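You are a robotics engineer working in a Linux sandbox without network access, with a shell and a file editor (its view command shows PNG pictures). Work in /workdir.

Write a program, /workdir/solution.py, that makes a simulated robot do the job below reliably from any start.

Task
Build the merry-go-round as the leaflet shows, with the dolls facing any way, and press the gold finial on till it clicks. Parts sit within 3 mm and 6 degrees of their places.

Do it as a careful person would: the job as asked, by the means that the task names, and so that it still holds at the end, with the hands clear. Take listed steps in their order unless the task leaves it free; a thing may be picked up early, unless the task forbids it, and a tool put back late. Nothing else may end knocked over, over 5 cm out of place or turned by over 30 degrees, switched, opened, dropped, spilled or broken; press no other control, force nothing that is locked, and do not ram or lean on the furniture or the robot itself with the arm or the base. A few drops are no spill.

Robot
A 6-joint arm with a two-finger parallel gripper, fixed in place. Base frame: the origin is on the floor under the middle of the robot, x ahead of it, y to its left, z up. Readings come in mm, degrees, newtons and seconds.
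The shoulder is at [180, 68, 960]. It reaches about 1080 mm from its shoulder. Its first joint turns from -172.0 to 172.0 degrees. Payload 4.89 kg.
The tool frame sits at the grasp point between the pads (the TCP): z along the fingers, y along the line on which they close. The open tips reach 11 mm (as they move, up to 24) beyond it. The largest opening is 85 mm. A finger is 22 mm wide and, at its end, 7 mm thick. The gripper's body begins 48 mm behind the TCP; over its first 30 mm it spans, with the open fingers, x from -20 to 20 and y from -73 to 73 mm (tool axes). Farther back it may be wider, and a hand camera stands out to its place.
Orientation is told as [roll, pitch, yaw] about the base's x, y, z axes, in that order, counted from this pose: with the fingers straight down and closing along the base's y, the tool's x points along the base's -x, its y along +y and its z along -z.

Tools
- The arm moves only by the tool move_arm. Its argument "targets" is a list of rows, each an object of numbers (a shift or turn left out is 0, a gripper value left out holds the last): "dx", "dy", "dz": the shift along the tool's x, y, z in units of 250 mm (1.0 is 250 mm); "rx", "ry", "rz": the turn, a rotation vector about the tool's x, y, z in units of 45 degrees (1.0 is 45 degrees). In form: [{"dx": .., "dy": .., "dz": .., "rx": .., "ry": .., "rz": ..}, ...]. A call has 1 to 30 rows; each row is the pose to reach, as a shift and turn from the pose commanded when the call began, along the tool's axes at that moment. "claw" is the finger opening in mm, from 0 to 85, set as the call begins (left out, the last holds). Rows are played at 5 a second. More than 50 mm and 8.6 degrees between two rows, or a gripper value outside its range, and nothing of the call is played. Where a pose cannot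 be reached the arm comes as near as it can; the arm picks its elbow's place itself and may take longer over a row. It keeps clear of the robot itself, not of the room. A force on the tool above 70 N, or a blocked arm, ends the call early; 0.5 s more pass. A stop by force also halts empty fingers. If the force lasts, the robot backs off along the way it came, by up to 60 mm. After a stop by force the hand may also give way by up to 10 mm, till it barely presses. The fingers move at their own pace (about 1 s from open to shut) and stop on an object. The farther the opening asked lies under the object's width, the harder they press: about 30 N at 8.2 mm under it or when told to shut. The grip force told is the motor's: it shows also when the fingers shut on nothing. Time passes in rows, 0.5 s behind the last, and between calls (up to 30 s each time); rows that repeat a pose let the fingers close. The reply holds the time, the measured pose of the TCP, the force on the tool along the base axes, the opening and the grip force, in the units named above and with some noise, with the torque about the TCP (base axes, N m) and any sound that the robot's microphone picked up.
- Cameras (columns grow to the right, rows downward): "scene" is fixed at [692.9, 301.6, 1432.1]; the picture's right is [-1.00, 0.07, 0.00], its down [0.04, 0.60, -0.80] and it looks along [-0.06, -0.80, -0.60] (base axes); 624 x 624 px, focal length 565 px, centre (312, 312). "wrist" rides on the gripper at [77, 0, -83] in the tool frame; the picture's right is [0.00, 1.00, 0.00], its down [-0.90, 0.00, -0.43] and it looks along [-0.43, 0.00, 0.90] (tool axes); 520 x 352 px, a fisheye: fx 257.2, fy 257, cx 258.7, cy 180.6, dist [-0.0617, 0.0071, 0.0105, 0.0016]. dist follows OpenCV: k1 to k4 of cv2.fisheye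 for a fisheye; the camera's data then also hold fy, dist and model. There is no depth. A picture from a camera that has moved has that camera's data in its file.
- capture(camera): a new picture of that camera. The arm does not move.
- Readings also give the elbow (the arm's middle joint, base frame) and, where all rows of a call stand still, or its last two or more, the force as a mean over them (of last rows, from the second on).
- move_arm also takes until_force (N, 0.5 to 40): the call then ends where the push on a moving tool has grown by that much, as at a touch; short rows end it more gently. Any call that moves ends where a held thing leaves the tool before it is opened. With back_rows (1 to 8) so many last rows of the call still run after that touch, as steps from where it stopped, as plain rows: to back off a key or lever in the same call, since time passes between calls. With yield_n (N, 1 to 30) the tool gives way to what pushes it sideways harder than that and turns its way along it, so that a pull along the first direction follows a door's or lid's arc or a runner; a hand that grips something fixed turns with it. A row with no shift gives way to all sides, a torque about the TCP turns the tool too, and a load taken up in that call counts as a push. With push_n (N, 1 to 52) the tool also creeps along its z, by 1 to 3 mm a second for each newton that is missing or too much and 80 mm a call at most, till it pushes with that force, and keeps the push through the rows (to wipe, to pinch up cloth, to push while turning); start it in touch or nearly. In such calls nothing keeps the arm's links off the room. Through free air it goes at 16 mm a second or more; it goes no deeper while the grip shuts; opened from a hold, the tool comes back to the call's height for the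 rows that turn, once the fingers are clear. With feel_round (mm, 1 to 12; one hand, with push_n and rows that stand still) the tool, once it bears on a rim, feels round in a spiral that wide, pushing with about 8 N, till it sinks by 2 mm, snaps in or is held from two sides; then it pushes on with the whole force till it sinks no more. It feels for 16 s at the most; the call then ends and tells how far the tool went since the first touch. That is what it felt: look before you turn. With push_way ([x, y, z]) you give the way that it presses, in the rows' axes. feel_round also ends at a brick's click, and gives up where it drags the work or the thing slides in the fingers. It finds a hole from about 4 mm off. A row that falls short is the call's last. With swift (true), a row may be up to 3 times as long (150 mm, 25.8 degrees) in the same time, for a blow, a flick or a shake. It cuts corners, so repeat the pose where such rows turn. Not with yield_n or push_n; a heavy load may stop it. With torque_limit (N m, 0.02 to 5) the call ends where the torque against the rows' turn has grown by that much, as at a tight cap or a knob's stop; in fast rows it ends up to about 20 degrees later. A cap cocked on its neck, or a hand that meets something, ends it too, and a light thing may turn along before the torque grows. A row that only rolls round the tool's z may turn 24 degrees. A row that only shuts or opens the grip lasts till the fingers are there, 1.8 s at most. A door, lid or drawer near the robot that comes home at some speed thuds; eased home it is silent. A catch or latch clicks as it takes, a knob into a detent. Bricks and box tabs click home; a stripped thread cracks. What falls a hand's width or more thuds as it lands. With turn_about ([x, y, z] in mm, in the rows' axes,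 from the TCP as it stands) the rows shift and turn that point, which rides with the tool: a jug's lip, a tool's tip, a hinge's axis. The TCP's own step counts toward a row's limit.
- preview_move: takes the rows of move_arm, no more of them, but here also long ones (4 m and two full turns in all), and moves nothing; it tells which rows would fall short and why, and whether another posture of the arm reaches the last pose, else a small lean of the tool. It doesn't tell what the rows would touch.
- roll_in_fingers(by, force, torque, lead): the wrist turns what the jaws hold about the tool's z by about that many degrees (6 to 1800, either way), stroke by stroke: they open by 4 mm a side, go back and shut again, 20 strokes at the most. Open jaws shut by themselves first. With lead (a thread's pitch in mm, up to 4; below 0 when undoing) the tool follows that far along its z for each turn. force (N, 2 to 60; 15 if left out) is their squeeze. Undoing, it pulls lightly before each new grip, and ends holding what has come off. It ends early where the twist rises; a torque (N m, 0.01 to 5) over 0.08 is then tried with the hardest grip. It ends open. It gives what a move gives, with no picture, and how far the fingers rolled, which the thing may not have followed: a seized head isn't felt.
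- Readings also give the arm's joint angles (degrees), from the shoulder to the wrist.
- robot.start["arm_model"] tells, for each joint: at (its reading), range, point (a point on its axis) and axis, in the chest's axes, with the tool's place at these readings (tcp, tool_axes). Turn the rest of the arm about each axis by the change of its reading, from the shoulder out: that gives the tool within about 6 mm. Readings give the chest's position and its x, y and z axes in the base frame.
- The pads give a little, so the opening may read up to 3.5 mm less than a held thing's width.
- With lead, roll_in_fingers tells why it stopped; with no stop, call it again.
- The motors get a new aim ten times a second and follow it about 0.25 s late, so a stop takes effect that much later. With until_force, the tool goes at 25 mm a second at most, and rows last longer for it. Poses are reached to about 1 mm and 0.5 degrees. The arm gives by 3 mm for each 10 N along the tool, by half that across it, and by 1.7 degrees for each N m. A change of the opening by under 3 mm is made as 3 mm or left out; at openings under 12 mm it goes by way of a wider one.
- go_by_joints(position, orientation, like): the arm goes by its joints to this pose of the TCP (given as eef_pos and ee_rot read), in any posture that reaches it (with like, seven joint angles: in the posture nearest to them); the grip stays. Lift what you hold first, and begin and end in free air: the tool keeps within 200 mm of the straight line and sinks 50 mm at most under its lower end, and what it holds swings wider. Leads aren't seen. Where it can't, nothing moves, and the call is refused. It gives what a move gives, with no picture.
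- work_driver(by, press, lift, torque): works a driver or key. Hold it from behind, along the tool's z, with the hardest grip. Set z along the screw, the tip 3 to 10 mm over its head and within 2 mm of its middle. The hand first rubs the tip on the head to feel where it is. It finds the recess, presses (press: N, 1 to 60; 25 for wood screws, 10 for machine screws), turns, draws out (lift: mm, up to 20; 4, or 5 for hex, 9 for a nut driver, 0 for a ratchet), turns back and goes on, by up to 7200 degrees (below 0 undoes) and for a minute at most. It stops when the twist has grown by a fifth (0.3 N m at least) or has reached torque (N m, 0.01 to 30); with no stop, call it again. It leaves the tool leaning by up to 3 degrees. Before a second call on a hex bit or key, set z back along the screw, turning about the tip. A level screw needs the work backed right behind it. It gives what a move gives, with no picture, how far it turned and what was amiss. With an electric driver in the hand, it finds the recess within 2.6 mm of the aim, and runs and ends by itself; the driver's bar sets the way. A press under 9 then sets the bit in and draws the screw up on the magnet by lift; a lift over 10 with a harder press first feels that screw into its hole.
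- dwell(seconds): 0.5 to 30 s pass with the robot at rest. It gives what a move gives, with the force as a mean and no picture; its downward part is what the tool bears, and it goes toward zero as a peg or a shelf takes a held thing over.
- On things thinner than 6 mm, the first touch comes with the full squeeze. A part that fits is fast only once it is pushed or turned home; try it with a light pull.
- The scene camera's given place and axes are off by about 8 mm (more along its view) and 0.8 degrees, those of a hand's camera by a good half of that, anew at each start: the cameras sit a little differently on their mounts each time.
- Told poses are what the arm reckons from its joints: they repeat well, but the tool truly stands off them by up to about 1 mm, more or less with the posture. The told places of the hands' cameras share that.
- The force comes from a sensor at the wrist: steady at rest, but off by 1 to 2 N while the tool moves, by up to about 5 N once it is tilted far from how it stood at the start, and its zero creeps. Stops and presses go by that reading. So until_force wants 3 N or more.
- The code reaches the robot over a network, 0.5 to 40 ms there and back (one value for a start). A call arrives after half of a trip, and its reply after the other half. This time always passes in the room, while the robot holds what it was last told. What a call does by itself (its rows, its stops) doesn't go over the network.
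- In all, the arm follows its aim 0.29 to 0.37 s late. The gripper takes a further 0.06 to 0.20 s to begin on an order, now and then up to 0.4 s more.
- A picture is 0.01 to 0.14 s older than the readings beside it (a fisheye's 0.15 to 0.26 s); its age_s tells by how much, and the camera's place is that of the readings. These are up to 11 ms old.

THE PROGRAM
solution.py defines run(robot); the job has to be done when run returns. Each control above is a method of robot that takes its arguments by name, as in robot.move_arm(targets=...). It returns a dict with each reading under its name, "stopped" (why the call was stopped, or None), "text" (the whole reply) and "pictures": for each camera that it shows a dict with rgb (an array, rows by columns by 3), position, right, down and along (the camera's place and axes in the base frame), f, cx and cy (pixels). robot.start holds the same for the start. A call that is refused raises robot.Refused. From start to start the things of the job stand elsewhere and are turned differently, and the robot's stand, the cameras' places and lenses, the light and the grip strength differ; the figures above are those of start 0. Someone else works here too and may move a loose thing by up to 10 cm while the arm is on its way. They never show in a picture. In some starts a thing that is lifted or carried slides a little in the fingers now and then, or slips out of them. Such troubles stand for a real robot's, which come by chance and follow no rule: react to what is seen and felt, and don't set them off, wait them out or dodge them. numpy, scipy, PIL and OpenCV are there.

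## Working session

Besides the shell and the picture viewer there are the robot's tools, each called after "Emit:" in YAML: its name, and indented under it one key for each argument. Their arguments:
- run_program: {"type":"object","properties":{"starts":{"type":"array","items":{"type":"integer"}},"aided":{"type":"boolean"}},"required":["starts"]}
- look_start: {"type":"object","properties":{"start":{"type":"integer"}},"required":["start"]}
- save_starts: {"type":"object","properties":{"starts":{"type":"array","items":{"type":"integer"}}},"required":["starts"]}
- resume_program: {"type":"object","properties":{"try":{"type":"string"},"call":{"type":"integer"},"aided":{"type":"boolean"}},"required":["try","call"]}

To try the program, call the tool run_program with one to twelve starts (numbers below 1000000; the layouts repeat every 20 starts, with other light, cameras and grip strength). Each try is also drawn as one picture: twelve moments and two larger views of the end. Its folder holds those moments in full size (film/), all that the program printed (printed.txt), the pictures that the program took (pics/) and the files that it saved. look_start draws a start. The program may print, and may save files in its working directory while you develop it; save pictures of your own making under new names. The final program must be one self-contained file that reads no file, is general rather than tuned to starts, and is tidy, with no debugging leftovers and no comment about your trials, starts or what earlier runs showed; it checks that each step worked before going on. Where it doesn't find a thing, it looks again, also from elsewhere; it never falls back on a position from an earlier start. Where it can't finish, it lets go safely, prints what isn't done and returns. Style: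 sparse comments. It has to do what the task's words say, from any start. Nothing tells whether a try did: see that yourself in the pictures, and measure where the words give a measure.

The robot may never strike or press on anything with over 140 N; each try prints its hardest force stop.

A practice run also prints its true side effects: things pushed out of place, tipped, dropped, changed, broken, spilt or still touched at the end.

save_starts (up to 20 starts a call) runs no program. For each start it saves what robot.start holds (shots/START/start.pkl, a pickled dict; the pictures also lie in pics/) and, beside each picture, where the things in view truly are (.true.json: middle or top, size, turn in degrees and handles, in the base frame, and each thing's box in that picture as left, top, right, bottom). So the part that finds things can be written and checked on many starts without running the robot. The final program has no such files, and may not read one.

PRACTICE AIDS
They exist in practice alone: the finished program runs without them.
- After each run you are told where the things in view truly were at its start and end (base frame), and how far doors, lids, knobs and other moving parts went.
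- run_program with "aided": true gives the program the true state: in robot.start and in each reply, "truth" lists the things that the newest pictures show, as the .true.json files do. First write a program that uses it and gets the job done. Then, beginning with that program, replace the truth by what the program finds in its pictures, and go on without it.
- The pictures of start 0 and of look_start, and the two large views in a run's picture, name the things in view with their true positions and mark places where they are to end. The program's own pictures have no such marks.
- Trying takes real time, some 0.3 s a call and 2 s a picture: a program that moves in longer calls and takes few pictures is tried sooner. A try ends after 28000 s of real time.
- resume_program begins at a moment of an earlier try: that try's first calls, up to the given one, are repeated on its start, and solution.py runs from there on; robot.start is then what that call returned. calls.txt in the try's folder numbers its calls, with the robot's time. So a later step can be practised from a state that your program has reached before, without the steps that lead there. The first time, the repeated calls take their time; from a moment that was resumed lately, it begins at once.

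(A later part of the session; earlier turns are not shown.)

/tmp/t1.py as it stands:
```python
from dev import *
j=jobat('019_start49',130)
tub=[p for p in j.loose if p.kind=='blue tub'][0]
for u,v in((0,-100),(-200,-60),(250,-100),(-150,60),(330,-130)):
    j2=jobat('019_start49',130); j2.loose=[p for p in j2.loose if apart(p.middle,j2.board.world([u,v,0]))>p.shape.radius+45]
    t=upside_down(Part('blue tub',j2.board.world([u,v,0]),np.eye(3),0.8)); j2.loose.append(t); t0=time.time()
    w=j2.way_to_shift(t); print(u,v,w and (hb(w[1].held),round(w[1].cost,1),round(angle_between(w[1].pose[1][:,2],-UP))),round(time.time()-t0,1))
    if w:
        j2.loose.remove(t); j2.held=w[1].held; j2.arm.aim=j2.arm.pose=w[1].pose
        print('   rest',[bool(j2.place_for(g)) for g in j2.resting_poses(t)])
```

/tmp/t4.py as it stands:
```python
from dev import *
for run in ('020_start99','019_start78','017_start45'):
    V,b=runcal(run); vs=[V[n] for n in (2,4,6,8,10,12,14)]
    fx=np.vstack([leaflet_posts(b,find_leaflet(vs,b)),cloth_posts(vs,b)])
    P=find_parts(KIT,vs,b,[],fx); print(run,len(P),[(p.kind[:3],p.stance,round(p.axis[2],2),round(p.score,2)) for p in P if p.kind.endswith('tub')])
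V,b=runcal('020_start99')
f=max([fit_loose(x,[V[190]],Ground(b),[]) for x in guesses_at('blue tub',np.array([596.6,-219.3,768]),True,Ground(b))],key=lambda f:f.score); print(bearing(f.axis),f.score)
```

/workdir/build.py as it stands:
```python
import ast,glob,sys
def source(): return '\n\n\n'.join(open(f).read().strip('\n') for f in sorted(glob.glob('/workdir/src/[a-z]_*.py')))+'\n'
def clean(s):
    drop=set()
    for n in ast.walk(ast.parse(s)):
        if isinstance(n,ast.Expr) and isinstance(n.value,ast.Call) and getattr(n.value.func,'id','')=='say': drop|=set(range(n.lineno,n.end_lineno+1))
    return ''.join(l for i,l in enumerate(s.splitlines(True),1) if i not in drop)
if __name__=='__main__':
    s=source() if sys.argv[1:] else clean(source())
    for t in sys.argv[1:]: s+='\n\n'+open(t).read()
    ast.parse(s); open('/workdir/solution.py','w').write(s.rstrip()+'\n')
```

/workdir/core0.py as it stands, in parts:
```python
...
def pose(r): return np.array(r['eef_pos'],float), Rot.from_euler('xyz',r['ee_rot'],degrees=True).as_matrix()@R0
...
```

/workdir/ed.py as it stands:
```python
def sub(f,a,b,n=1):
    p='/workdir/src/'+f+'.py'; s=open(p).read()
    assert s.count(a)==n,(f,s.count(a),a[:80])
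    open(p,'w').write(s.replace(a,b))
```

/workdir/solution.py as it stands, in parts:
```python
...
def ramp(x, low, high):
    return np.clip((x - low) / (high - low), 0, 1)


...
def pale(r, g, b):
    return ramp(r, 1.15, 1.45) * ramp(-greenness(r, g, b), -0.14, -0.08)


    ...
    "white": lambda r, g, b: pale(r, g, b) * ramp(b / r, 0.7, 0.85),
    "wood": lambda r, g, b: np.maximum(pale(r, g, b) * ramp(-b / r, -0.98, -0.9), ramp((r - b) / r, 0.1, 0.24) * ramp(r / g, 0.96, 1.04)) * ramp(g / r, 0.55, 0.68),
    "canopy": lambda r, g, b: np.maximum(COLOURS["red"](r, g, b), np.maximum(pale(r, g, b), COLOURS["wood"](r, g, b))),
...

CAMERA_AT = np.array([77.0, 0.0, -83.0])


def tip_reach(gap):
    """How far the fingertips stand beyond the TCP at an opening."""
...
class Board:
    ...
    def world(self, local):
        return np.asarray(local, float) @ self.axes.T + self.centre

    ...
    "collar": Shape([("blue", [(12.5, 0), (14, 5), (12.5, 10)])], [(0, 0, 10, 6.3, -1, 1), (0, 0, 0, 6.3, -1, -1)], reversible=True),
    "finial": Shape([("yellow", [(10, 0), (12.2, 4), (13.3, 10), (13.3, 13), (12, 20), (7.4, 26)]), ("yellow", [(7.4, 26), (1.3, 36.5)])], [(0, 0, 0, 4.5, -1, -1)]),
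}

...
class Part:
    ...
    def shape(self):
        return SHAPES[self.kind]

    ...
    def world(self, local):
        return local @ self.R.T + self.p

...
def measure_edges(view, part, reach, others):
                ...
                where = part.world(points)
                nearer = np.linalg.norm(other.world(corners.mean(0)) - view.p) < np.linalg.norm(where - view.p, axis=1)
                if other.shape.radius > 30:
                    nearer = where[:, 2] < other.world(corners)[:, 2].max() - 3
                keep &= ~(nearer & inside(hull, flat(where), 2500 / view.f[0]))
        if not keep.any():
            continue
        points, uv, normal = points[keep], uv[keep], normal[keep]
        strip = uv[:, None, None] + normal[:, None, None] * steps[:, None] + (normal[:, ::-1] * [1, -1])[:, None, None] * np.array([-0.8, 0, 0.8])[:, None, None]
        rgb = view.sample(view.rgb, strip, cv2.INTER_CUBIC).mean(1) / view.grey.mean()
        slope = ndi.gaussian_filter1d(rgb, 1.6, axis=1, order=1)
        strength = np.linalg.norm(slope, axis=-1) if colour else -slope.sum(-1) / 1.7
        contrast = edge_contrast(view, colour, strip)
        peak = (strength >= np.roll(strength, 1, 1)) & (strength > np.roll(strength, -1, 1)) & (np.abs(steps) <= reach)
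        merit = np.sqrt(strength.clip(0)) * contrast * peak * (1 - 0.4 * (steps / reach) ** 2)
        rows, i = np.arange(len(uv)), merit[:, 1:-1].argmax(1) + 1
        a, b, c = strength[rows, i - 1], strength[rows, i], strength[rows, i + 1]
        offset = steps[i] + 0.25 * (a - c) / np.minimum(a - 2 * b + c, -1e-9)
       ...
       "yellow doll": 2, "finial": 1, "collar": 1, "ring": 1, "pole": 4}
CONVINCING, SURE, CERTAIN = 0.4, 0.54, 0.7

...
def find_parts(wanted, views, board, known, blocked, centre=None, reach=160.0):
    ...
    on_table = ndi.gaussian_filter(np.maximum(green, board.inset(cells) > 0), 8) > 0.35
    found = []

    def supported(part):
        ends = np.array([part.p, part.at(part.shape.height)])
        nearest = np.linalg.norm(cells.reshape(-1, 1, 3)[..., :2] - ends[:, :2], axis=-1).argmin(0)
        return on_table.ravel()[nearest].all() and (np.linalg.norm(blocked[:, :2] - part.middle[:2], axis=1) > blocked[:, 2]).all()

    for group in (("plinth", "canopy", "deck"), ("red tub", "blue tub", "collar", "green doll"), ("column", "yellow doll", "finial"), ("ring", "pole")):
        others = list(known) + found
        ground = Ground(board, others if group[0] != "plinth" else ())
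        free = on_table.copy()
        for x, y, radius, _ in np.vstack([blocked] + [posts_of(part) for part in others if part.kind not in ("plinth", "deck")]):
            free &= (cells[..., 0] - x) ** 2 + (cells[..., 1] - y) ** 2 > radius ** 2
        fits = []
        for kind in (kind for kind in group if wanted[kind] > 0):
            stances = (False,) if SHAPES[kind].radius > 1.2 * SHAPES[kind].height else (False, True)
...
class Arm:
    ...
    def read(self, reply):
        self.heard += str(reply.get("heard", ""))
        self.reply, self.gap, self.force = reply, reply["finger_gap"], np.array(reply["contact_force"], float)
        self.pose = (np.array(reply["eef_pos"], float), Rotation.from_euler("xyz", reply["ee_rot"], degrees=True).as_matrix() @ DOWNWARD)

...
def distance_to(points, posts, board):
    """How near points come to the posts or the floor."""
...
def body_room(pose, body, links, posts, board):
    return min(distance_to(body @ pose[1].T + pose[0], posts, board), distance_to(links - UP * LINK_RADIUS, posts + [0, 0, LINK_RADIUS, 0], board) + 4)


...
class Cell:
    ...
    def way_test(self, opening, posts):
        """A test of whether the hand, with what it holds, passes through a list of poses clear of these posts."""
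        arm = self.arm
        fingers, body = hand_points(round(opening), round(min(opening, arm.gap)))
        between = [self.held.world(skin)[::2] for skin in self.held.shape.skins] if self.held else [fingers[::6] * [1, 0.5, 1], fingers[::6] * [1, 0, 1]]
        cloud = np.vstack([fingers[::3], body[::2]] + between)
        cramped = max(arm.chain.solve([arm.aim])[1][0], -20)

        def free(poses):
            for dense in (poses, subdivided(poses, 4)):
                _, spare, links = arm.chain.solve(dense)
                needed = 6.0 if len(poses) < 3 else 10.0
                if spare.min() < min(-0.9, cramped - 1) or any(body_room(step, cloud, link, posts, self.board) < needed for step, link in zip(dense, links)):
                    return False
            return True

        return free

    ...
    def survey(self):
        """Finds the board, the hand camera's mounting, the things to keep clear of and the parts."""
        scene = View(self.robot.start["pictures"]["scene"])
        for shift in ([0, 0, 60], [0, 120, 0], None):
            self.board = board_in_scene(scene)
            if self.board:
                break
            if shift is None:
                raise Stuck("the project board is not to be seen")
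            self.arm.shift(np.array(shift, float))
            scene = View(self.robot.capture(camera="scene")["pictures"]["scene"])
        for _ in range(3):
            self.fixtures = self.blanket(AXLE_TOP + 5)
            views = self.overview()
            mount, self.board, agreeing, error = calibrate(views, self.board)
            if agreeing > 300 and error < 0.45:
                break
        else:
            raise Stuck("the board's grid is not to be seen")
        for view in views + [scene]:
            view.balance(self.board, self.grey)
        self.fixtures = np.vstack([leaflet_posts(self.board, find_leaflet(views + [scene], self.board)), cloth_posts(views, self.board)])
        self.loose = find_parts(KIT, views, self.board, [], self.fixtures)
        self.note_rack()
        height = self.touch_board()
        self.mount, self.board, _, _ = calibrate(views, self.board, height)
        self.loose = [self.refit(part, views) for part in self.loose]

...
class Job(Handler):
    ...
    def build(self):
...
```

```bash
cd /workdir; cat > /tmp/e6.py <<'E'
from ed import sub
sub("c_hand", '''CAMERA_AT = np.array([77.0, 0.0, -83.0])


''', '')
sub("h_arm", '''self.reply, self.gap, self.force = reply, reply["finger_gap"], np.array(reply["contact_force"], float)''', '''self.reply, self.gap = reply, reply["finger_gap"]''')
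sub("j_cell", "            mount, self.board, agreeing, error = calibrate", "            _, self.board, agreeing, error = calibrate")
sub("b_view", '''    "wood": lambda r, g, b: np.maximum(pale(r, g, b) * ramp(-b / r, -0.98, -0.9), ramp((r - b) / r, 0.1, 0.24) * ramp(r / g, 0.96, 1.04)) * ramp(g / r, 0.55, 0.68),''',
'''    "wood": lambda r, g, b: (np.maximum(pale(r, g, b) * ramp(-b / r, -0.98, -0.9), ramp((r - b) / r, 0.1, 0.24) * ramp(r / g, 0.96, 1.04))
                             * ramp(g / r, 0.55, 0.68)),''')
sub("e_parts", '''("yellow", [(7.4, 26), (1.3, 36.5)])], [(0, 0, 0, 4.5, -1, -1)]),''', '''("yellow", [(7.4, 26), (1.3, 36.5)])],
                    [(0, 0, 0, 4.5, -1, -1)]),''')
sub("e_parts", '''        strip = uv[:, None, None] + normal[:, None, None] * steps[:, None] + (normal[:, ::-1] * [1, -1])[:, None, None] * np.array([-0.8, 0, 0.8])[:, None, None]
''', '''        sideways = (normal[:, ::-1] * [1, -1])[:, None, None] * np.array([-0.8, 0, 0.8])[:, None, None]
        strip = uv[:, None, None] + normal[:, None, None] * steps[:, None] + sideways
''')
sub("g_find", '''    for group in (("plinth", "canopy", "deck"), ("red tub", "blue tub", "collar", "green doll"), ("column", "yellow doll", "finial"), ("ring", "pole")):''', '''    for group in LOOKALIKES:''')
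sub("g_find", '''CONVINCING, SURE''', '''LOOKALIKES = (("plinth", "canopy", "deck"), ("red tub", "blue tub", "collar", "green doll"),
              ("column", "yellow doll", "finial"), ("ring", "pole"))
CONVINCING, SURE''')
sub("h_arm", '''    return min(distance_to(body @ pose[1].T + pose[0], posts, board), distance_to(links''', '''    return min(distance_to(body @ pose[1].T + pose[0], posts, board),
               distance_to(links''')
sub("j_cell", '''        between = [self.held.world(skin)[::2] for skin in self.held.shape.skins] if self.held else [fingers[::6] * [1, 0.5, 1], fingers[::6] * [1, 0, 1]]
''', '''        between = ([self.held.world(skin)[::2] for skin in self.held.shape.skins] if self.held
                   else [fingers[::6] * [1, 0.5, 1], fingers[::6] * [1, 0, 1]])
''')
sub("j_cell", '''                if spare.min() < min(-0.9, cramped - 1) or any(body_room(step, cloud, link, posts, self.board) < needed for step, link in zip(dense, links)):
''', '''                rooms = (body_room(step, cloud, link, posts, self.board) for step, link in zip(dense, links))
                if spare.min() < min(-0.9, cramped - 1) or any(room < needed for room in rooms):
''')
E
./py /tmp/e6.py; python3 build.py; python3 /tmp/un.py; sed -n 196,204p solution.py; cp solution.py snap/022.py; ./py /tmp/t4.py | cut -c1-60; ./py /tmp/t1.py | head -4
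```

```text
once: ['__post_init__']
names once: []
attr never read: set()
colours []
imports []
long []
            cv2.fillConvexPoly(self.open, np.round(hull).astype(np.int32), 0)


# ---------------------------------------------------------------- the hand's shape

def tip_reach(gap):
    """How far the fingertips stand beyond the TCP at an opening."""
    return 11.0 + 0.93 * (np.sqrt(57.15 ** 2 - (gap / 2 - 4.9) ** 2) - 43.0)

020_start99 19 [('blu', 'upright', np.float64(1.0), np.float
019_start78 19 [('blu', 'upright', np.float64(1.0), np.float
017_start45 19 [('red', 'upright', np.float64(1.0), np.float
-28.26192596467172 0.7358693039989035
0 -100 ('foot[5.7 0.  9.9] lean-125.0 s0.80', np.float64(27.5), 55) 2.4
   rest [False, True]
-200 -60 ('foot[5.7 0.  9.9] lean-125.0 s0.80', np.float64(29.0), 55) 2.2
   rest [False, True]
```

Emit:
run_program:
  starts: [100,101,102,103,104,105,106,107,108,109,110,111]

```text
start 100: the program ran to its end; ended at 1133 s after 682 calls; force stops 0; side effects: none; picture: runs/022_start100/film.png
truly, at the start (base frame, mm): bearing ring middle [490.0, -858.0, 752.0], turned 162.0 degrees; round deck middle [841.0, -354.0, 764.0], turned -135.0 degrees; striped centre column middle [273.0, -746.0, 768.0], turned -176.0 degrees; red tub middle [691.0, -210.0, 759.0], turned 145.0 degrees; yellow peg doll middle [389.0, -621.0, 776.0], turned -158.0 degrees; canopy pole middle [902.0, -195.0, 790.0], turned -135.0 degrees; blue tub middle [774.0, -188.0, 759.0], turned -135.0 degrees; green peg doll middle [471.0, -495.0, 776.0], turned -152.0 degrees; canopy pole middle [933.0, -226.0, 790.0], turned -135.0 degrees; red tub middle [742.0, -267.0, 759.0], turned 126.0 degrees; yellow peg doll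 middle [458.0, -567.0, 776.0], turned -150.0 degrees; canopy pole middle [965.0, -258.0, 790.0], turned -135.0 degrees; blue tub middle [527.0, -433.0, 759.0], turned -92.0 degrees; green peg doll middle [417.0, -771.0, 776.0], turned -27.0 degrees; canopy pole middle [997.0, -290.0, 790.0], turned -135.0 degrees; striped canopy middle [513.0, -682.0, 773.0], turned -135.0 degrees
truly, at the end (base frame, mm): round deck middle [673.0, -508.0, 790.0], turned -134.0 degrees; red tub middle [634.0, -548.0, 795.0], turned 121.0 degrees; blue tub middle [632.0, -468.0, 795.0], turned -149.0 degrees; canopy pole middle [674.0, -584.0, 820.0], turned -19.0 degrees; yellow peg doll middle [634.0, -549.0, 817.0], turned -164.0 degrees; canopy pole middle [671.0, -432.0, 820.0], turned 163.0 degrees; green peg doll middle [632.0, -469.0, 817.0], turned -5.0 degrees; canopy pole middle [596.0, -509.0, 820.0], turned -102.0 degrees; striped canopy middle [672.0, -507.0, 880.0], turned -134.0 degrees; blue collar middle [672.0, -508.0, 910.0], turned 136.0 degrees; gold finial middle [672.0, -508.0, 933.0], turned 111.0 degrees; grey project board middle [640.0, -477.0, 752.0], turned -135.0 degrees; merry-go-round plinth middle [672.0, -508.0, 837.0], turned -135.0 degrees
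canopy: a move was stopped in row 9: the held thing left the tool; the commanded pose is now the measured one
The merry-go-round is built.

start 101: the program ran to its end; ended at 941 s after 538 calls; force stops 0; side effects: none; picture: runs/022_start101/film.png
truly, at the start (base frame, mm): bearing ring middle [239.0, -789.0, 752.0], turned -121.0 degrees; round deck middle [691.0, -328.0, 764.0], turned -59.0 degrees; striped centre column middle [153.0, -598.0, 776.0], turned -14.0 degrees; red tub middle [598.0, -121.0, 756.0], turned -47.0 degrees; yellow peg doll middle [369.0, -475.0, 776.0], turned 74.0 degrees; canopy pole middle [760.0, -195.0, 790.0], turned -135.0 degrees; blue tub middle [633.0, -188.0, 759.0], turned -135.0 degrees; green peg doll middle [391.0, -426.0, 776.0], turned 0.0 degrees; canopy pole middle [792.0, -226.0, 790.0], turned -135.0 degrees; red tub middle [580.0, -241.0, 759.0], turned -135.0 degrees; yellow peg doll middle [246.0, -595.0, 776.0], turned -115.0 degrees; canopy pole middle [824.0, -258.0, 790.0], turned -135.0 degrees; blue tub middle [462.0, -385.0, 759.0], turned -27.0 degrees; green peg doll middle [142.0, -697.0, 776.0], turned 45.0 degrees; canopy pole middle [856.0, -290.0, 790.0], turned -135.0 degrees; striped canopy middle [371.0, -682.0, 773.0], turned -135.0 degrees
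truly, at the end (base frame, mm): round deck middle [530.0, -510.0, 790.0], turned -134.0 degrees; red tub middle [491.0, -550.0, 795.0], turned 8.0 degrees; yellow peg doll middle [490.0, -550.0, 817.0], turned 81.0 degrees; blue tub middle [489.0, -471.0, 795.0], turned -129.0 degrees; canopy pole middle [532.0, -586.0, 820.0], turned 11.0 degrees; canopy pole middle [528.0, -433.0, 820.0], turned 172.0 degrees; green peg doll middle [490.0, -470.0, 817.0], turned 74.0 degrees; canopy pole middle [454.0, -511.0, 820.0], turned -58.0 degrees; striped canopy middle [531.0, -510.0, 880.0], turned -133.0 degrees; blue collar middle [530.0, -509.0, 910.0], turned -14.0 degrees; gold finial middle [530.0, -509.0, 933.0], turned 180.0 degrees; grey project board middle [498.0, -477.0, 752.0], turned -135.0 degrees; merry-go-round plinth middle [530.0, -509.0, 837.0], turned -135.0 degrees
finial: it has slid in the fingers
The merry-go-round is built.

start 102: the program ran to its end; ended at 920 s after 535 calls; force stops 0; side effects: none; picture: runs/022_start102/film.png
truly, at the start (base frame, mm): bearing ring middle [272.0, -866.0, 752.0], turned -135.0 degrees; round deck middle [650.0, -415.0, 764.0], turned -24.0 degrees; striped centre column middle [219.0, -789.0, 776.0], turned -43.0 degrees; red tub middle [857.0, -276.0, 755.0], turned 86.0 degrees; yellow peg doll middle [351.0, -525.0, 776.0], turned 4.0 degrees; canopy pole middle [725.0, -230.0, 790.0], turned -135.0 degrees; blue tub middle [598.0, -223.0, 759.0], turned -135.0 degrees; green peg doll middle [413.0, -461.0, 776.0], turned 32.0 degrees; canopy pole middle [757.0, -262.0, 790.0], turned -135.0 degrees; red tub middle [569.0, -279.0, 759.0], turned 129.0 degrees; yellow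 peg doll middle [204.0, -675.0, 776.0], turned 85.0 degrees; canopy pole middle [788.0, -293.0, 790.0], turned -135.0 degrees; blue tub middle [461.0, -372.0, 759.0], turned -22.0 degrees; green peg doll middle [81.0, -664.0, 776.0], turned 78.0 degrees; canopy pole middle [820.0, -325.0, 790.0], turned -135.0 degrees; striped canopy middle [336.0, -718.0, 773.0], turned -135.0 degrees
truly, at the end (base frame, mm): round deck middle [495.0, -544.0, 790.0], turned -44.0 degrees; yellow peg doll middle [456.0, -584.0, 817.0], turned 24.0 degrees; red tub middle [456.0, -584.0, 795.0], turned 104.0 degrees; canopy pole middle [494.0, -468.0, 820.0], turned 170.0 degrees; blue tub middle [455.0, -505.0, 795.0], turned -118.0 degrees; canopy pole middle [419.0, -545.0, 820.0], turned -59.0 degrees; striped canopy middle [495.0, -545.0, 880.0], turned -134.0 degrees; blue collar middle [495.0, -544.0, 910.0], turned -121.0 degrees; gold finial middle [495.0, -544.0, 933.0], turned -138.0 degrees; grey project board middle [463.0, -513.0, 752.0], turned -135.0 degrees
blue tub: the fingers did not close on it
The merry-go-round is built.

start 103: the program ran to its end; ended at 852 s after 497 calls; force stops 0; side effects: none; picture: runs/022_start103/film.png
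truly, at the start (base frame, mm): bearing ring middle [55.0, -573.0, 752.0], turned -74.0 degrees; round deck middle [647.0, -255.0, 764.0], turned -157.0 degrees; striped centre column middle [100.0, -641.0, 768.0], turned -39.0 degrees; red tub middle [631.0, -14.0, 759.0], turned -121.0 degrees; yellow peg doll middle [225.0, -469.0, 776.0], turned -34.0 degrees; canopy pole middle [725.0, -89.0, 790.0], turned -135.0 degrees; blue tub middle [597.0, -81.0, 759.0], turned -135.0 degrees; green peg doll middle [202.0, -529.0, 776.0], turned 69.0 degrees; canopy pole middle [757.0, -120.0, 790.0], turned -135.0 degrees; red tub middle [544.0, -134.0, 759.0], turned -135.0 degrees; yellow peg doll middle [450.0, -512.0, 776.0], turned -165.0 degrees; canopy pole middle [788.0, -152.0, 790.0], turned -135.0 degrees; blue tub middle [399.0, -304.0, 759.0], turned -80.0 degrees; green peg doll middle [134.0, -669.0, 768.0], turned -129.0 degrees; canopy pole middle [820.0, -184.0, 790.0], turned -135.0 degrees; striped canopy middle [336.0, -576.0, 773.0], turned -135.0 degrees
truly, at the end (base frame, mm): round deck middle [495.0, -403.0, 790.0], turned -135.0 degrees; blue tub middle [455.0, -364.0, 795.0], turned -139.0 degrees; red tub middle [455.0, -443.0, 795.0], turned -150.0 degrees; canopy pole middle [495.0, -327.0, 820.0], turned 170.0 degrees; canopy pole middle [419.0, -404.0, 820.0], turned -59.0 degrees; striped canopy middle [495.0, -403.0, 880.0], turned -135.0 degrees; blue collar middle [495.0, -403.0, 910.0], turned -119.0 degrees; gold finial middle [495.0, -403.0, 933.0], turned -92.0 degrees; grey project board middle [463.0, -371.0, 752.0], turned -135.0 degrees
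The merry-go-round is built.

start 104: the program ran to its end; ended at 845 s after 518 calls; force stops 0; side effects: none; picture: runs/022_start104/film.png
truly, at the start (base frame, mm): bearing ring middle [343.0, -866.0, 752.0], turned -135.0 degrees; round deck middle [718.0, -365.0, 764.0], turned 47.0 degrees; striped centre column middle [213.0, -850.0, 754.0], turned -39.0 degrees; red tub middle [574.0, -222.0, 757.0], turned -133.0 degrees; yellow peg doll middle [662.0, -591.0, 776.0], turned 88.0 degrees; canopy pole middle [795.0, -230.0, 790.0], turned -135.0 degrees; blue tub middle [668.0, -223.0, 759.0], turned -135.0 degrees; green peg doll middle [444.0, -496.0, 776.0], turned -179.0 degrees; canopy pole middle [827.0, -262.0, 790.0], turned -135.0 degrees; red tub middle [615.0, -276.0, 759.0], turned -135.0 degrees; yellow peg doll middle [296.0, -644.0, 776.0], turned -16.0 degrees; canopy pole middle [859.0, -293.0, 790.0], turned -135.0 degrees; blue tub middle [540.0, -409.0, 759.0], turned -33.0 degrees; green peg doll middle [154.0, -687.0, 776.0], turned -6.0 degrees; canopy pole middle [891.0, -325.0, 790.0], turned -135.0 degrees; striped canopy middle [407.0, -718.0, 773.0], turned -135.0 degrees
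truly, at the end (base frame, mm): round deck middle [566.0, -545.0, 790.0], turned 44.0 degrees; yellow peg doll middle [607.0, -507.0, 817.0], turned 106.0 degrees; canopy pole middle [643.0, -546.0, 820.0], turned 80.0 degrees; blue tub middle [527.0, -504.0, 795.0], turned -151.0 degrees; red tub middle [607.0, -506.0, 795.0], turned -131.0 degrees; canopy pole middle [568.0, -469.0, 820.0], turned 170.0 degrees; green peg doll middle [527.0, -504.0, 817.0], turned 61.0 degrees; striped canopy middle [566.0, -545.0, 880.0], turned -136.0 degrees; blue collar middle [566.0, -545.0, 910.0], turned 0.0 degrees; gold finial middle [566.0, -545.0, 933.0], turned 149.0 degrees; grey project board middle [534.0, -513.0, 752.0], turned -135.0 degrees; merry-go-round plinth middle [566.0, -545.0, 837.0], turned -135.0 degrees
pole: it has slid in the fingers
The merry-go-round is built.

start 105: the program ran to its end; ended at 933 s after 539 calls; force stops 0; side effects: none; picture: runs/022_start105/film.png
truly, at the start (base frame, mm): bearing ring middle [378.0, -902.0, 752.0], turned -135.0 degrees; round deck middle [771.0, -424.0, 764.0], turned -135.0 degrees; striped centre column middle [208.0, -684.0, 776.0], turned 54.0 degrees; red tub middle [615.0, -263.0, 759.0], turned -101.0 degrees; yellow peg doll middle [634.0, -687.0, 776.0], turned -1.0 degrees; canopy pole middle [831.0, -265.0, 790.0], turned -135.0 degrees; blue tub middle [720.0, -239.0, 759.0], turned 125.0 degrees; green peg doll middle [535.0, -687.0, 776.0], turned 6.0 degrees; canopy pole middle [863.0, -297.0, 790.0], turned -135.0 degrees; red tub middle [662.0, -335.0, 759.0], turned 106.0 degrees; yellow peg doll middle [361.0, -669.0, 776.0], turned -81.0 degrees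; canopy pole middle [894.0, -329.0, 790.0], turned -135.0 degrees; blue tub middle [549.0, -415.0, 759.0], turned 28.0 degrees; green peg doll middle [282.0, -712.0, 776.0], turned -11.0 degrees; canopy pole middle [926.0, -361.0, 790.0], turned -135.0 degrees; striped canopy middle [440.0, -772.0, 773.0], turned 133.0 degrees
truly, at the end (base frame, mm): round deck middle [601.0, -580.0, 790.0], turned -134.0 degrees; blue tub middle [560.0, -541.0, 795.0], turned 85.0 degrees; red tub middle [639.0, -539.0, 795.0], turned 92.0 degrees; canopy pole middle [599.0, -503.0, 820.0], turned -162.0 degrees; striped canopy middle [600.0, -580.0, 880.0], turned 106.0 degrees; blue collar middle [601.0, -580.0, 910.0], turned -141.0 degrees; gold finial middle [600.0, -580.0, 933.0], turned -119.0 degrees; grey project board middle [569.0, -548.0, 752.0], turned -135.0 degrees
column: it has slid in the fingers
blue tub: the fingers did not close on it
blue tub: a move was stopped in row 9: the held thing left the tool; the commanded pose is now the measured one
The merry-go-round is built.

start 106: the program ran to its end; ended at 829 s after 475 calls; force stops 0; side effects: none; picture: runs/022_start106/film.png
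truly, at the start (base frame, mm): bearing ring middle [362.0, -812.0, 752.0], turned -52.0 degrees; round deck middle [735.0, -318.0, 764.0], turned -135.0 degrees; striped centre column middle [177.0, -756.0, 754.0], turned -41.0 degrees; red tub middle [684.0, -62.0, 759.0], turned 59.0 degrees; yellow peg doll middle [298.0, -536.0, 776.0], turned -130.0 degrees; canopy pole middle [795.0, -159.0, 790.0], turned -135.0 degrees; blue tub middle [668.0, -152.0, 759.0], turned -135.0 degrees; green peg doll middle [503.0, -344.0, 776.0], turned 139.0 degrees; canopy pole middle [827.0, -191.0, 790.0], turned -135.0 degrees; red tub middle [615.0, -205.0, 759.0], turned -135.0 degrees; yellow peg doll middle [247.0, -569.0, 776.0], turned -135.0 degrees; canopy pole middle [859.0, -223.0, 790.0], turned -135.0 degrees; blue tub middle [576.0, -289.0, 759.0], turned -90.0 degrees; green peg doll middle [180.0, -611.0, 776.0], turned -7.0 degrees; canopy pole middle [891.0, -255.0, 790.0], turned -135.0 degrees; striped canopy middle [407.0, -647.0, 773.0], turned -135.0 degrees
truly, at the end (base frame, mm): round deck middle [566.0, -474.0, 790.0], turned -135.0 degrees; red tub middle [606.0, -434.0, 795.0], turned 35.0 degrees; canopy pole middle [642.0, -473.0, 820.0], turned 119.0 degrees; blue tub middle [526.0, -435.0, 795.0], turned -160.0 degrees; yellow peg doll middle [606.0, -434.0, 817.0], turned -74.0 degrees; canopy pole middle [566.0, -398.0, 820.0], turned 170.0 degrees; striped canopy middle [566.0, -474.0, 880.0], turned -135.0 degrees; blue collar middle [566.0, -474.0, 910.0], turned -73.0 degrees; gold finial middle [566.0, -473.0, 933.0], turned -131.0 degrees; grey project board middle [534.0, -442.0, 752.0], turned -135.0 degrees; merry-go-round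 plinth middle [566.0, -474.0, 837.0], turned -135.0 degrees
The merry-go-round is built.

start 107: the program ran to its end; ended at 876 s after 538 calls; force stops 0; side effects: none; picture: runs/022_start107/film.png
truly, at the start (base frame, mm): bearing ring middle [254.0, -555.0, 752.0], turned 41.0 degrees; round deck middle [822.0, -325.0, 764.0], turned -41.0 degrees; striped centre column middle [343.0, -691.0, 776.0], turned 57.0 degrees; red tub middle [813.0, -40.0, 759.0], turned -56.0 degrees; yellow peg doll middle [571.0, -352.0, 776.0], turned -148.0 degrees; canopy pole middle [902.0, -124.0, 790.0], turned -135.0 degrees; blue tub middle [755.0, -141.0, 759.0], turned 2.0 degrees; green peg doll middle [506.0, -442.0, 776.0], turned 162.0 degrees; canopy pole middle [933.0, -156.0, 790.0], turned -135.0 degrees; red tub middle [735.0, -213.0, 759.0], turned 134.0 degrees; yellow peg doll middle [365.0, -543.0, 776.0], turned 44.0 degrees; canopy pole middle [965.0, -187.0, 790.0], turned -135.0 degrees; blue tub middle [668.0, -250.0, 759.0], turned -179.0 degrees; green peg doll middle [321.0, -563.0, 776.0], turned -135.0 degrees; canopy pole middle [997.0, -219.0, 790.0], turned -135.0 degrees; striped canopy middle [532.0, -632.0, 773.0], turned -50.0 degrees
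truly, at the end (base frame, mm): round deck middle [672.0, -438.0, 790.0], turned -46.0 degrees; red tub middle [712.0, -399.0, 795.0], turned -81.0 degrees; canopy pole middle [748.0, -439.0, 820.0], turned 128.0 degrees; blue tub middle [633.0, -398.0, 795.0], turned -13.0 degrees; green peg doll middle [633.0, -398.0, 817.0], turned 158.0 degrees; yellow peg doll middle [713.0, -399.0, 817.0], turned 68.0 degrees; canopy pole middle [673.0, -362.0, 820.0], turned 169.0 degrees; striped canopy middle [673.0, -438.0, 880.0], turned -15.0 degrees; blue collar middle [672.0, -439.0, 910.0], turned -21.0 degrees; gold finial middle [672.0, -438.0, 933.0], turned -132.0 degrees; grey project board middle [640.0, -407.0, 752.0], turned -135.0 degrees; merry-go-round plinth middle [672.0, -438.0, 837.0], turned -135.0 degrees
The merry-go-round is built.

start 108: the program ran to its end; ended at 942 s after 572 calls; force stops 0; side effects: none; picture: runs/022_start108/film.png
truly, at the start (base frame, mm): bearing ring middle [424.0, -813.0, 752.0], turned 74.0 degrees; round deck middle [860.0, -390.0, 764.0], turned 46.0 degrees; striped centre column middle [274.0, -655.0, 776.0], turned -142.0 degrees; red tub middle [585.0, -212.0, 757.0], turned -89.0 degrees; yellow peg doll middle [472.0, -427.0, 776.0], turned -2.0 degrees; canopy pole middle [831.0, -194.0, 790.0], turned -135.0 degrees; blue tub middle [742.0, -204.0, 759.0], turned 131.0 degrees; green peg doll middle [330.0, -585.0, 776.0], turned 7.0 degrees; canopy pole middle [863.0, -226.0, 790.0], turned -135.0 degrees; red tub middle [687.0, -252.0, 759.0], turned 111.0 degrees; yellow peg doll middle [431.0, -508.0, 776.0], turned 9.0 degrees; canopy pole middle [894.0, -258.0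, 790.0], turned -135.0 degrees; blue tub middle [533.0, -380.0, 759.0], turned 129.0 degrees; green peg doll middle [160.0, -669.0, 776.0], turned 43.0 degrees; canopy pole middle [926.0, -290.0, 790.0], turned -135.0 degrees; striped canopy middle [479.0, -655.0, 773.0], turned 37.0 degrees
truly, at the end (base frame, mm): round deck middle [602.0, -508.0, 790.0], turned 46.0 degrees; blue tub middle [561.0, -469.0, 795.0], turned 116.0 degrees; red tub middle [641.0, -468.0, 795.0], turned 116.0 degrees; canopy pole middle [601.0, -432.0, 820.0], turned 170.0 degrees; striped canopy middle [601.0, -508.0, 880.0], turned 45.0 degrees; blue collar middle [601.0, -508.0, 910.0], turned -106.0 degrees; gold finial middle [601.0, -508.0, 933.0], turned -108.0 degrees; grey project board middle [569.0, -477.0, 752.0], turned -135.0 degrees
blue tub: the fingers did not close on it
The merry-go-round is built.

start 109: the program ran to its end; ended at 973 s after 546 calls; force stops 0; side effects: none; picture: runs/022_start109/film.png
truly, at the start (base frame, mm): bearing ring middle [172.0, -773.0, 749.0], turned 51.0 degrees; round deck middle [710.0, -366.0, 764.0], turned -42.0 degrees; striped centre column middle [218.0, -675.0, 776.0], turned -147.0 degrees; red tub middle [726.0, -135.0, 759.0], turned -72.0 degrees; yellow peg doll middle [327.0, -559.0, 776.0], turned -133.0 degrees; canopy pole middle [760.0, -195.0, 790.0], turned -135.0 degrees; blue tub middle [665.0, -210.0, 759.0], turned -141.0 degrees; green peg doll middle [281.0, -576.0, 776.0], turned 55.0 degrees; canopy pole middle [792.0, -226.0, 790.0], turned -135.0 degrees; red tub middle [580.0, -241.0, 759.0], turned -135.0 degrees; yellow peg doll middle [443.0, -420.0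, 776.0], turned -146.0 degrees; canopy pole middle [824.0, -258.0, 790.0], turned -135.0 degrees; blue tub middle [508.0, -347.0, 759.0], turned 178.0 degrees; green peg doll middle [266.0, -742.0, 776.0], turned 171.0 degrees; canopy pole middle [856.0, -290.0, 790.0], turned -135.0 degrees; striped canopy middle [401.0, -663.0, 773.0], turned 140.0 degrees
truly, at the end (base frame, mm): round deck middle [531.0, -509.0, 790.0], turned -47.0 degrees; blue tub middle [492.0, -469.0, 795.0], turned -139.0 degrees; canopy pole middle [528.0, -585.0, 820.0], turned 9.0 degrees; red tub middle [490.0, -548.0, 795.0], turned -162.0 degrees; yellow peg doll middle [490.0, -547.0, 817.0], turned 147.0 degrees; canopy pole middle [533.0, -433.0, 820.0], turned 168.0 degrees; blue tub middle [569.0, -550.0, 795.0], turned 90.0 degrees; green peg doll middle [492.0, -469.0, 817.0], turned -166.0 degrees; canopy pole middle [455.0, -507.0, 820.0], turned -60.0 degrees; striped canopy middle [531.0, -509.0, 880.0], turned 164.0 degrees; blue collar middle [530.0, -510.0, 910.0], turned 149.0 degrees; gold finial middle [530.0, -509.0, 933.0], turned 169.0 degrees; grey project board middle [498.0, -477.0, 752.0], turned -135.0 degrees; merry-go-round plinth middle [530.0, -509.0, 837.0], turned -135.0 degrees
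ring: it has slid in the fingers
The merry-go-round is built.

start 110: the program ran to its end; ended at 886 s after 507 calls; force stops 0; side effects: none; picture: runs/022_start110/film.png
truly, at the start (base frame, mm): bearing ring middle [487.0, -851.0, 752.0], turned 108.0 degrees; round deck middle [841.0, -354.0, 764.0], turned -135.0 degrees; striped centre column middle [309.0, -687.0, 776.0], turned -46.0 degrees; red tub middle [653.0, -205.0, 756.0], turned 173.0 degrees; yellow peg doll middle [547.0, -429.0, 776.0], turned -63.0 degrees; canopy pole middle [902.0, -194.0, 790.0], turned -135.0 degrees; blue tub middle [803.0, -209.0, 759.0], turned -63.0 degrees; green peg doll middle [499.0, -513.0, 776.0], turned -129.0 degrees; canopy pole middle [933.0, -226.0, 790.0], turned -135.0 degrees; red tub middle [721.0, -240.0, 759.0], turned -135.0 degrees; yellow peg doll middle [365.0, -590.0, 776.0], turned -135.0 degrees; canopy pole middle [965.0, -258.0, 790.0], turned -135.0 degrees; blue tub middle [614.0, -385.0, 759.0], turned 25.0 degrees; green peg doll middle [360.0, -655.0, 776.0], turned 15.0 degrees; canopy pole middle [997.0, -290.0, 790.0], turned -135.0 degrees; striped canopy middle [513.0, -682.0, 773.0], turned -135.0 degrees
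truly, at the end (base frame, mm): round deck middle [672.0, -509.0, 790.0], turned -136.0 degrees; red tub middle [632.0, -548.0, 795.0], turned 105.0 degrees; yellow peg doll middle [632.0, -549.0, 817.0], turned -94.0 degrees; blue tub middle [633.0, -469.0, 795.0], turned -79.0 degrees; canopy pole middle [671.0, -585.0, 820.0], turned -20.0 degrees; canopy pole middle [596.0, -508.0, 820.0], turned -89.0 degrees; striped canopy middle [672.0, -509.0, 880.0], turned -136.0 degrees; blue collar middle [672.0, -509.0, 910.0], turned -105.0 degrees; gold finial middle [672.0, -509.0, 933.0], turned 68.0 degrees; grey project board middle [640.0, -477.0, 752.0], turned -135.0 degrees
finial: it has slid in the fingers
The merry-go-round is built.

start 111: the program ran to its end; ended at 923 s after 541 calls; force stops 0; side effects: none; picture: runs/022_start111/film.png
truly, at the start (base frame, mm): bearing ring middle [308.0, -760.0, 752.0], turned -135.0 degrees; round deck middle [701.0, -292.0, 764.0], turned -173.0 degrees; striped centre column middle [256.0, -734.0, 776.0], turned 120.0 degrees; red tub middle [702.0, -12.0, 759.0], turned -117.0 degrees; yellow peg doll middle [576.0, -568.0, 776.0], turned -96.0 degrees; canopy pole middle [760.0, -124.0, 790.0], turned -135.0 degrees; blue tub middle [633.0, -117.0, 759.0], turned -135.0 degrees; green peg doll middle [368.0, -392.0, 776.0], turned -18.0 degrees; canopy pole middle [792.0, -156.0, 790.0], turned -135.0 degrees; red tub middle [580.0, -170.0, 759.0], turned -135.0 degrees; yellow peg doll middle [489.0, -552.0, 776.0], turned -160.0 degrees; canopy pole middle [824.0, -187.0, 790.0], turned -135.0 degrees; blue tub middle [469.0, -332.0, 759.0], turned -34.0 degrees; green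 peg doll middle [208.0, -577.0, 776.0], turned -139.0 degrees; canopy pole middle [856.0, -219.0, 790.0], turned -135.0 degrees; striped canopy middle [371.0, -612.0, 773.0], turned -135.0 degrees
truly, at the end (base frame, mm): round deck middle [530.0, -438.0, 790.0], turned 136.0 degrees; red tub middle [569.0, -399.0, 795.0], turned 8.0 degrees; blue tub middle [490.0, -399.0, 795.0], turned -149.0 degrees; canopy pole middle [530.0, -362.0, 820.0], turned 170.0 degrees; striped canopy middle [530.0, -439.0, 880.0], turned -135.0 degrees; blue collar middle [530.0, -439.0, 910.0], turned 17.0 degrees; gold finial middle [530.0, -438.0, 933.0], turned -120.0 degrees; grey project board middle [498.0, -407.0, 752.0], turned -135.0 degrees
finial: it has slid in the fingers
The merry-go-round is built.
```

```bash
cd /workdir && cmp solution.py snap/022.py && echo same && ls runs | tail -20 && ls runs/022_start100* && ls runs/022_start100*/pics | tail -30 && cat mont.py
```

```text
same
020_start93
020_start99
021_start60
021_start82
021_start85
021_start89
021_start93
021_start99
022_start100
022_start101
022_start102
022_start103
022_start104
022_start105
022_start106
022_start107
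022_start108
022_start109
022_start110
022_start111
calls.txt
film
film.png
pics
printed.txt
solution.py
655_wrist.json
655_wrist.png
657_wrist.json
657_wrist.png
659_wrist.json
659_wrist.png
663_wrist.json
663_wrist.png
669_wrist.json
669_wrist.png
673_wrist.json
673_wrist.png
687_wrist.json
687_wrist.png
689_wrist.json
689_wrist.png
696_wrist.json
696_wrist.png
699_wrist.json
699_wrist.png
709_wrist.json
709_wrist.png
711_wrist.json
711_wrist.png
717_wrist.json
717_wrist.png
720_wrist.json
720_wrist.png
735_wrist.json
735_wrist.png
import sys
from PIL import Image, ImageDraw
def mont(files,out,cols=2,s=1.0,crop=None):
    ims=[Image.open(f).convert('RGB') for f in files]
    if crop: ims=[i.crop(crop) for i in ims]
    ims=[i.resize((int(i.width*s),int(i.height*s)),Image.LANCZOS) for i in ims]
    w=max(i.width for i in ims);h=max(i.height for i in ims)
    W=Image.new('RGB',(w*cols,h*((len(ims)+cols-1)//cols)))
    for k,(i,f) in enumerate(zip(ims,files)):
        ImageDraw.Draw(i).text((3,3),f.split('/')[-1],fill=(255,255,0)); W.paste(i,((k%cols)*w,(k//cols)*h))
    W.save(out)
if __name__=='__main__':
    a=sys.argv[1:]
    crop=None
    if a[0].startswith('crop='): crop=tuple(map(int,a.pop(0)[5:].split(',')))
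    mont(a[3:],a[0],int(a[1]),float(a[2]),crop)
```

View /workdir/runs/022_start100/film.png

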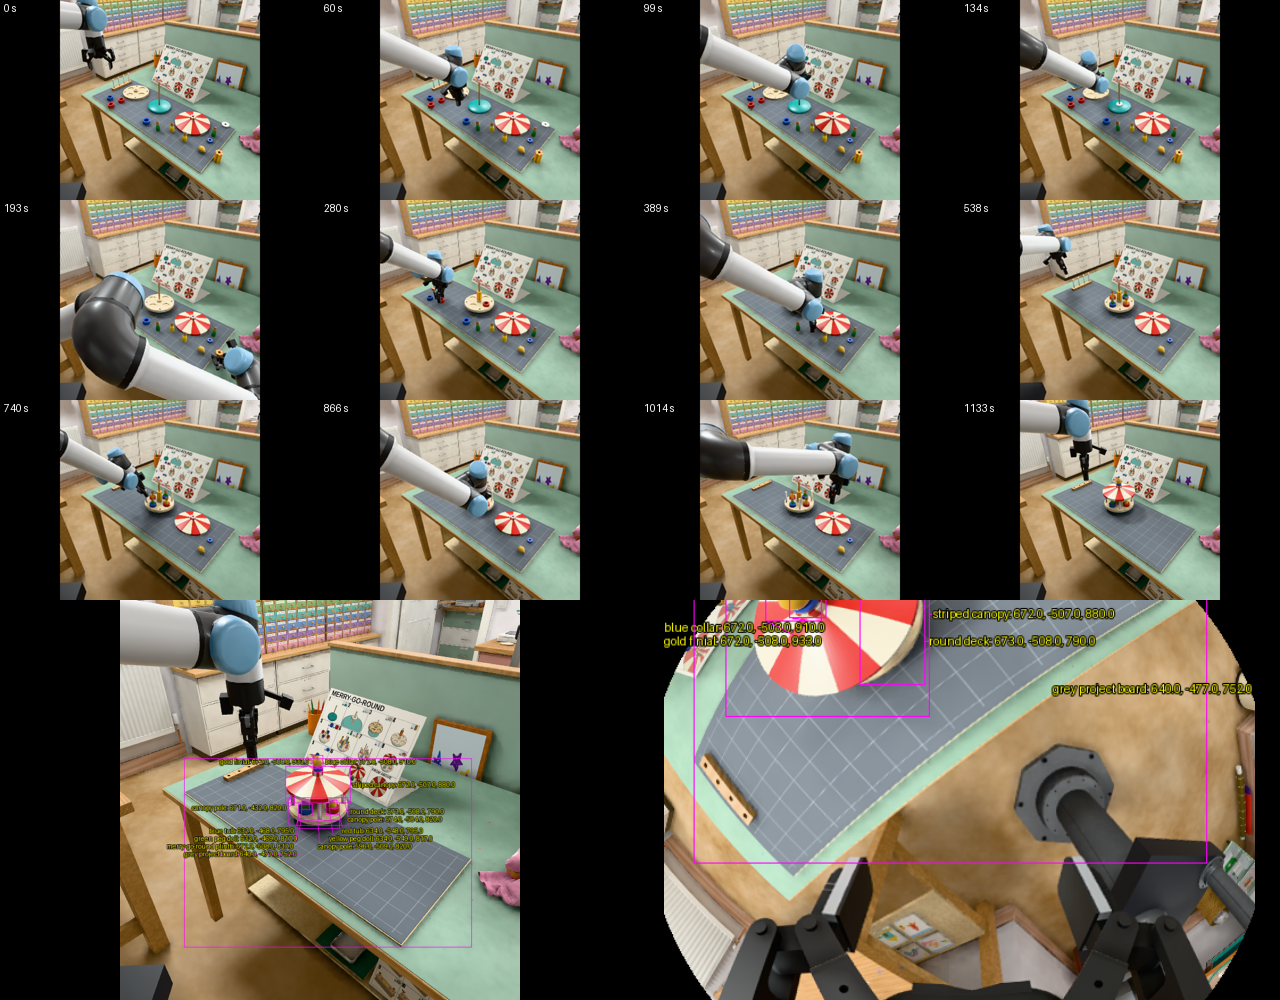

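```bash
cd /workdir && ls runs/022_start100/film && cat runs/022_start100/printed.txt && tail -30 runs/022_start100/calls.txt | cut -c1-220
```

```text
00_0s.png
01_60s.png
02_99s.png
03_134s.png
04_193s.png
05_280s.png
06_389s.png
07_538s.png
08_740s.png
09_866s.png
10_1014s.png
11_1133s.png
canopy: a move was stopped in row 9: the held thing left the tool; the commanded pose is now the measured one
The merry-go-round is built.
653 1086.9 s move_arm
654 1088.6 s move_arm
655 1089.5 s move_arm
656 1089.5 s capture
657 1093.8 s move_arm
658 1093.8 s capture
659 1095.3 s move_arm
660 1099.2 s move_arm
661 1100.7 s move_arm
662 1101.6 s move_arm
663 1104.2 s move_arm
664 1104.2 s capture
665 1105.3 s move_arm
666 1109.2 s move_arm
667 1109.2 s capture
668 1111.2 s move_arm
669 1112.3 s move_arm
670 1113.4 s move_arm
671 1116.9 s move_arm
672 1118.4 s move_arm
673 1119.9 s move_arm
674 1121.4 s move_arm
675 1122.9 s move_arm
676 1124.9 s move_arm
677 1125.8 s move_arm
678 1127.5 s move_arm
679 1129.2 s move_arm
680 1130.1 s move_arm
681 1130.1 s capture
682 1133.2 s move_arm
```

```bash
cd /workdir && grep -n "click" solution.py | head; grep -n "^def \|^class \|^    def " solution.py | sed -n 1,200p | cut -c1-110 | tail -75
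```

```text
1879:    def clicked(self):
1880:        return "snap" in self.arm.heard or "click" in self.arm.heard
1885:            if self.clicked() or held.carried(*arm.pose).p[2] < self.board.z + seat.foot - 3:
1888:        self.pressed = self.clicked()
1897:        self.pressed = self.clicked() or (met and -5 < arm.pose[0][2] - tip_reach(0) - top[2] < 0.5)
1900:            raise Trouble("it did not click")
1209:def places_for(chain, held, goals, posts, board, slack=0.0):
1215:def plan_grip(arm, part, goals, leans, posts, ground):
1243:class Cell:
1246:    def __init__(self, robot):
1254:    def look(self):
1263:    def others(self, part=None):
1266:    def posts(self, without=(), extra=()):
1270:    def ground(self, part=None):
1273:    def blanket(self, height):
1276:    def way_test(self, opening, posts):
1296:    def route(self, pose, opening):
1325:    def travel(self, pose, claw=None):
1336:    def room_at(self, pose):
1341:    def look_from(self, eye, yaw, lean):
1346:    def look_at(self, point, earlier=(), distance=270.0):
1361:    def look_round(self, point, count=3, distance=270.0):
1367:    def overview(self):
1370:    def free_spots(self, radius, near, without=()):
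1377:    def touch_board(self):
1387:    def survey(self):
1415:    def note_rack(self):
1420:    def note(self, part):
1428:    def doubt(self, part):
1435:    def refit(self, part, views, chief=False):
1445:    def missing(self):
1450:    def take_stock(self, views, centre=None, reach=170.0, wanted=None):
1467:    def examine(self, part):
1470:    def search(self, kind, centre):
1488:def fit_held(guess, view, doubt=0.0):
1498:def slides_of(held, down, farthest):
1505:class Handler(Cell):
1508:    def __init__(self, robot):
1512:    def planner(self, goals, leans):
1517:    def resting_poses(self, part):
1530:    def way_to_shift(self, part, without=()):
1540:    def in_the_way(self, part, plan):
1554:    def holding(self):
1557:    def grasp(self, part, plan, grip):
1596:    def lift(self, straight):
1607:    def sight_held(self, view):
1627:    def place_for(self, goals):
1637:    def release(self, rise):
1643:    def set_down(self):
1664:class Seat:
1687:class Job(Handler):
1690:    def __init__(self, robot):
1694:    def pending(self):
1697:    def home(self, seat, above=0.0):
1701:    def goals(self, seat):
1704:    def rebuild(self):
1707:    def settle(self, seat):
1711:    def spin_of(self, deck, views):
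1724:    def sight_toy(self, views, shifts=(0 * UP,), reaches=(8, 5, 3, 2, 2)):
1745:    def find_toy(self):
1755:    def sits(self, seat, views):
1763:    def candidates(self, kind):
1768:    def choose(self, seat):
1796:    def take(self, seat):
1805:    def line_up(self, held, foot, turn, rises):
1819:    def sink(self, held, seat):
1833:    def insert(self, seat):
1865:    def askew(self):
1868:    def square_deck(self):
1879:    def clicked(self):
1882:    def press_in_grip(self, held, seat):
1890:    def press_from_above(self, seat):
1902:    def fill(self, seat):
1919:    def inspect(self, seats, views):
1936:    def check_deck(self):
1946:    def in_view(self):
1953:    def recover(self, seat):
1974:    def begin(self):
1985:    def build(self):
2009:    def stand_clear(self):
2018:def run(robot):
```

```bash
cd /workdir && for s in 100 101 102 103 104 105 106 107 108 109 110 111; do echo "$s: $(ls runs/022_start$s/pics/*_wrist.png | wc -l) wrist, $(ls runs/022_start$s/pics/*_scene.png | wc -l) scene; $(ls runs/022_start$s/film | tail -1)"; done; cat runs/022_start100/pics/735_wrist.json
```

```text
100: 98 wrist, 1 scene; 11_1133s.png
101: 89 wrist, 1 scene; 11_941s.png
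102: 90 wrist, 1 scene; 11_920s.png
103: 86 wrist, 1 scene; 11_852s.png
104: 89 wrist, 1 scene; 11_845s.png
105: 89 wrist, 1 scene; 11_933s.png
106: 83 wrist, 1 scene; 11_829s.png
107: 83 wrist, 1 scene; 11_876s.png
108: 85 wrist, 1 scene; 11_942s.png
109: 97 wrist, 1 scene; 11_973s.png
110: 92 wrist, 1 scene; 11_886s.png
111: 88 wrist, 1 scene; 11_923s.png
{"position": [667.7, -455.1, 1092.6], "right": [-0.994, -0.1098, 0.0018], "down": [-0.0878, 0.7833, -0.6154], "along": [0.0662, -0.6118, -0.7882], "f": 257.2, "cx": 258.7, "cy": 180.6, "fy": 257.0, "dist": [-0.0617, 0.0071, 0.0105, 0.0016], "model": "fisheye", "age_s": 0.178}
```

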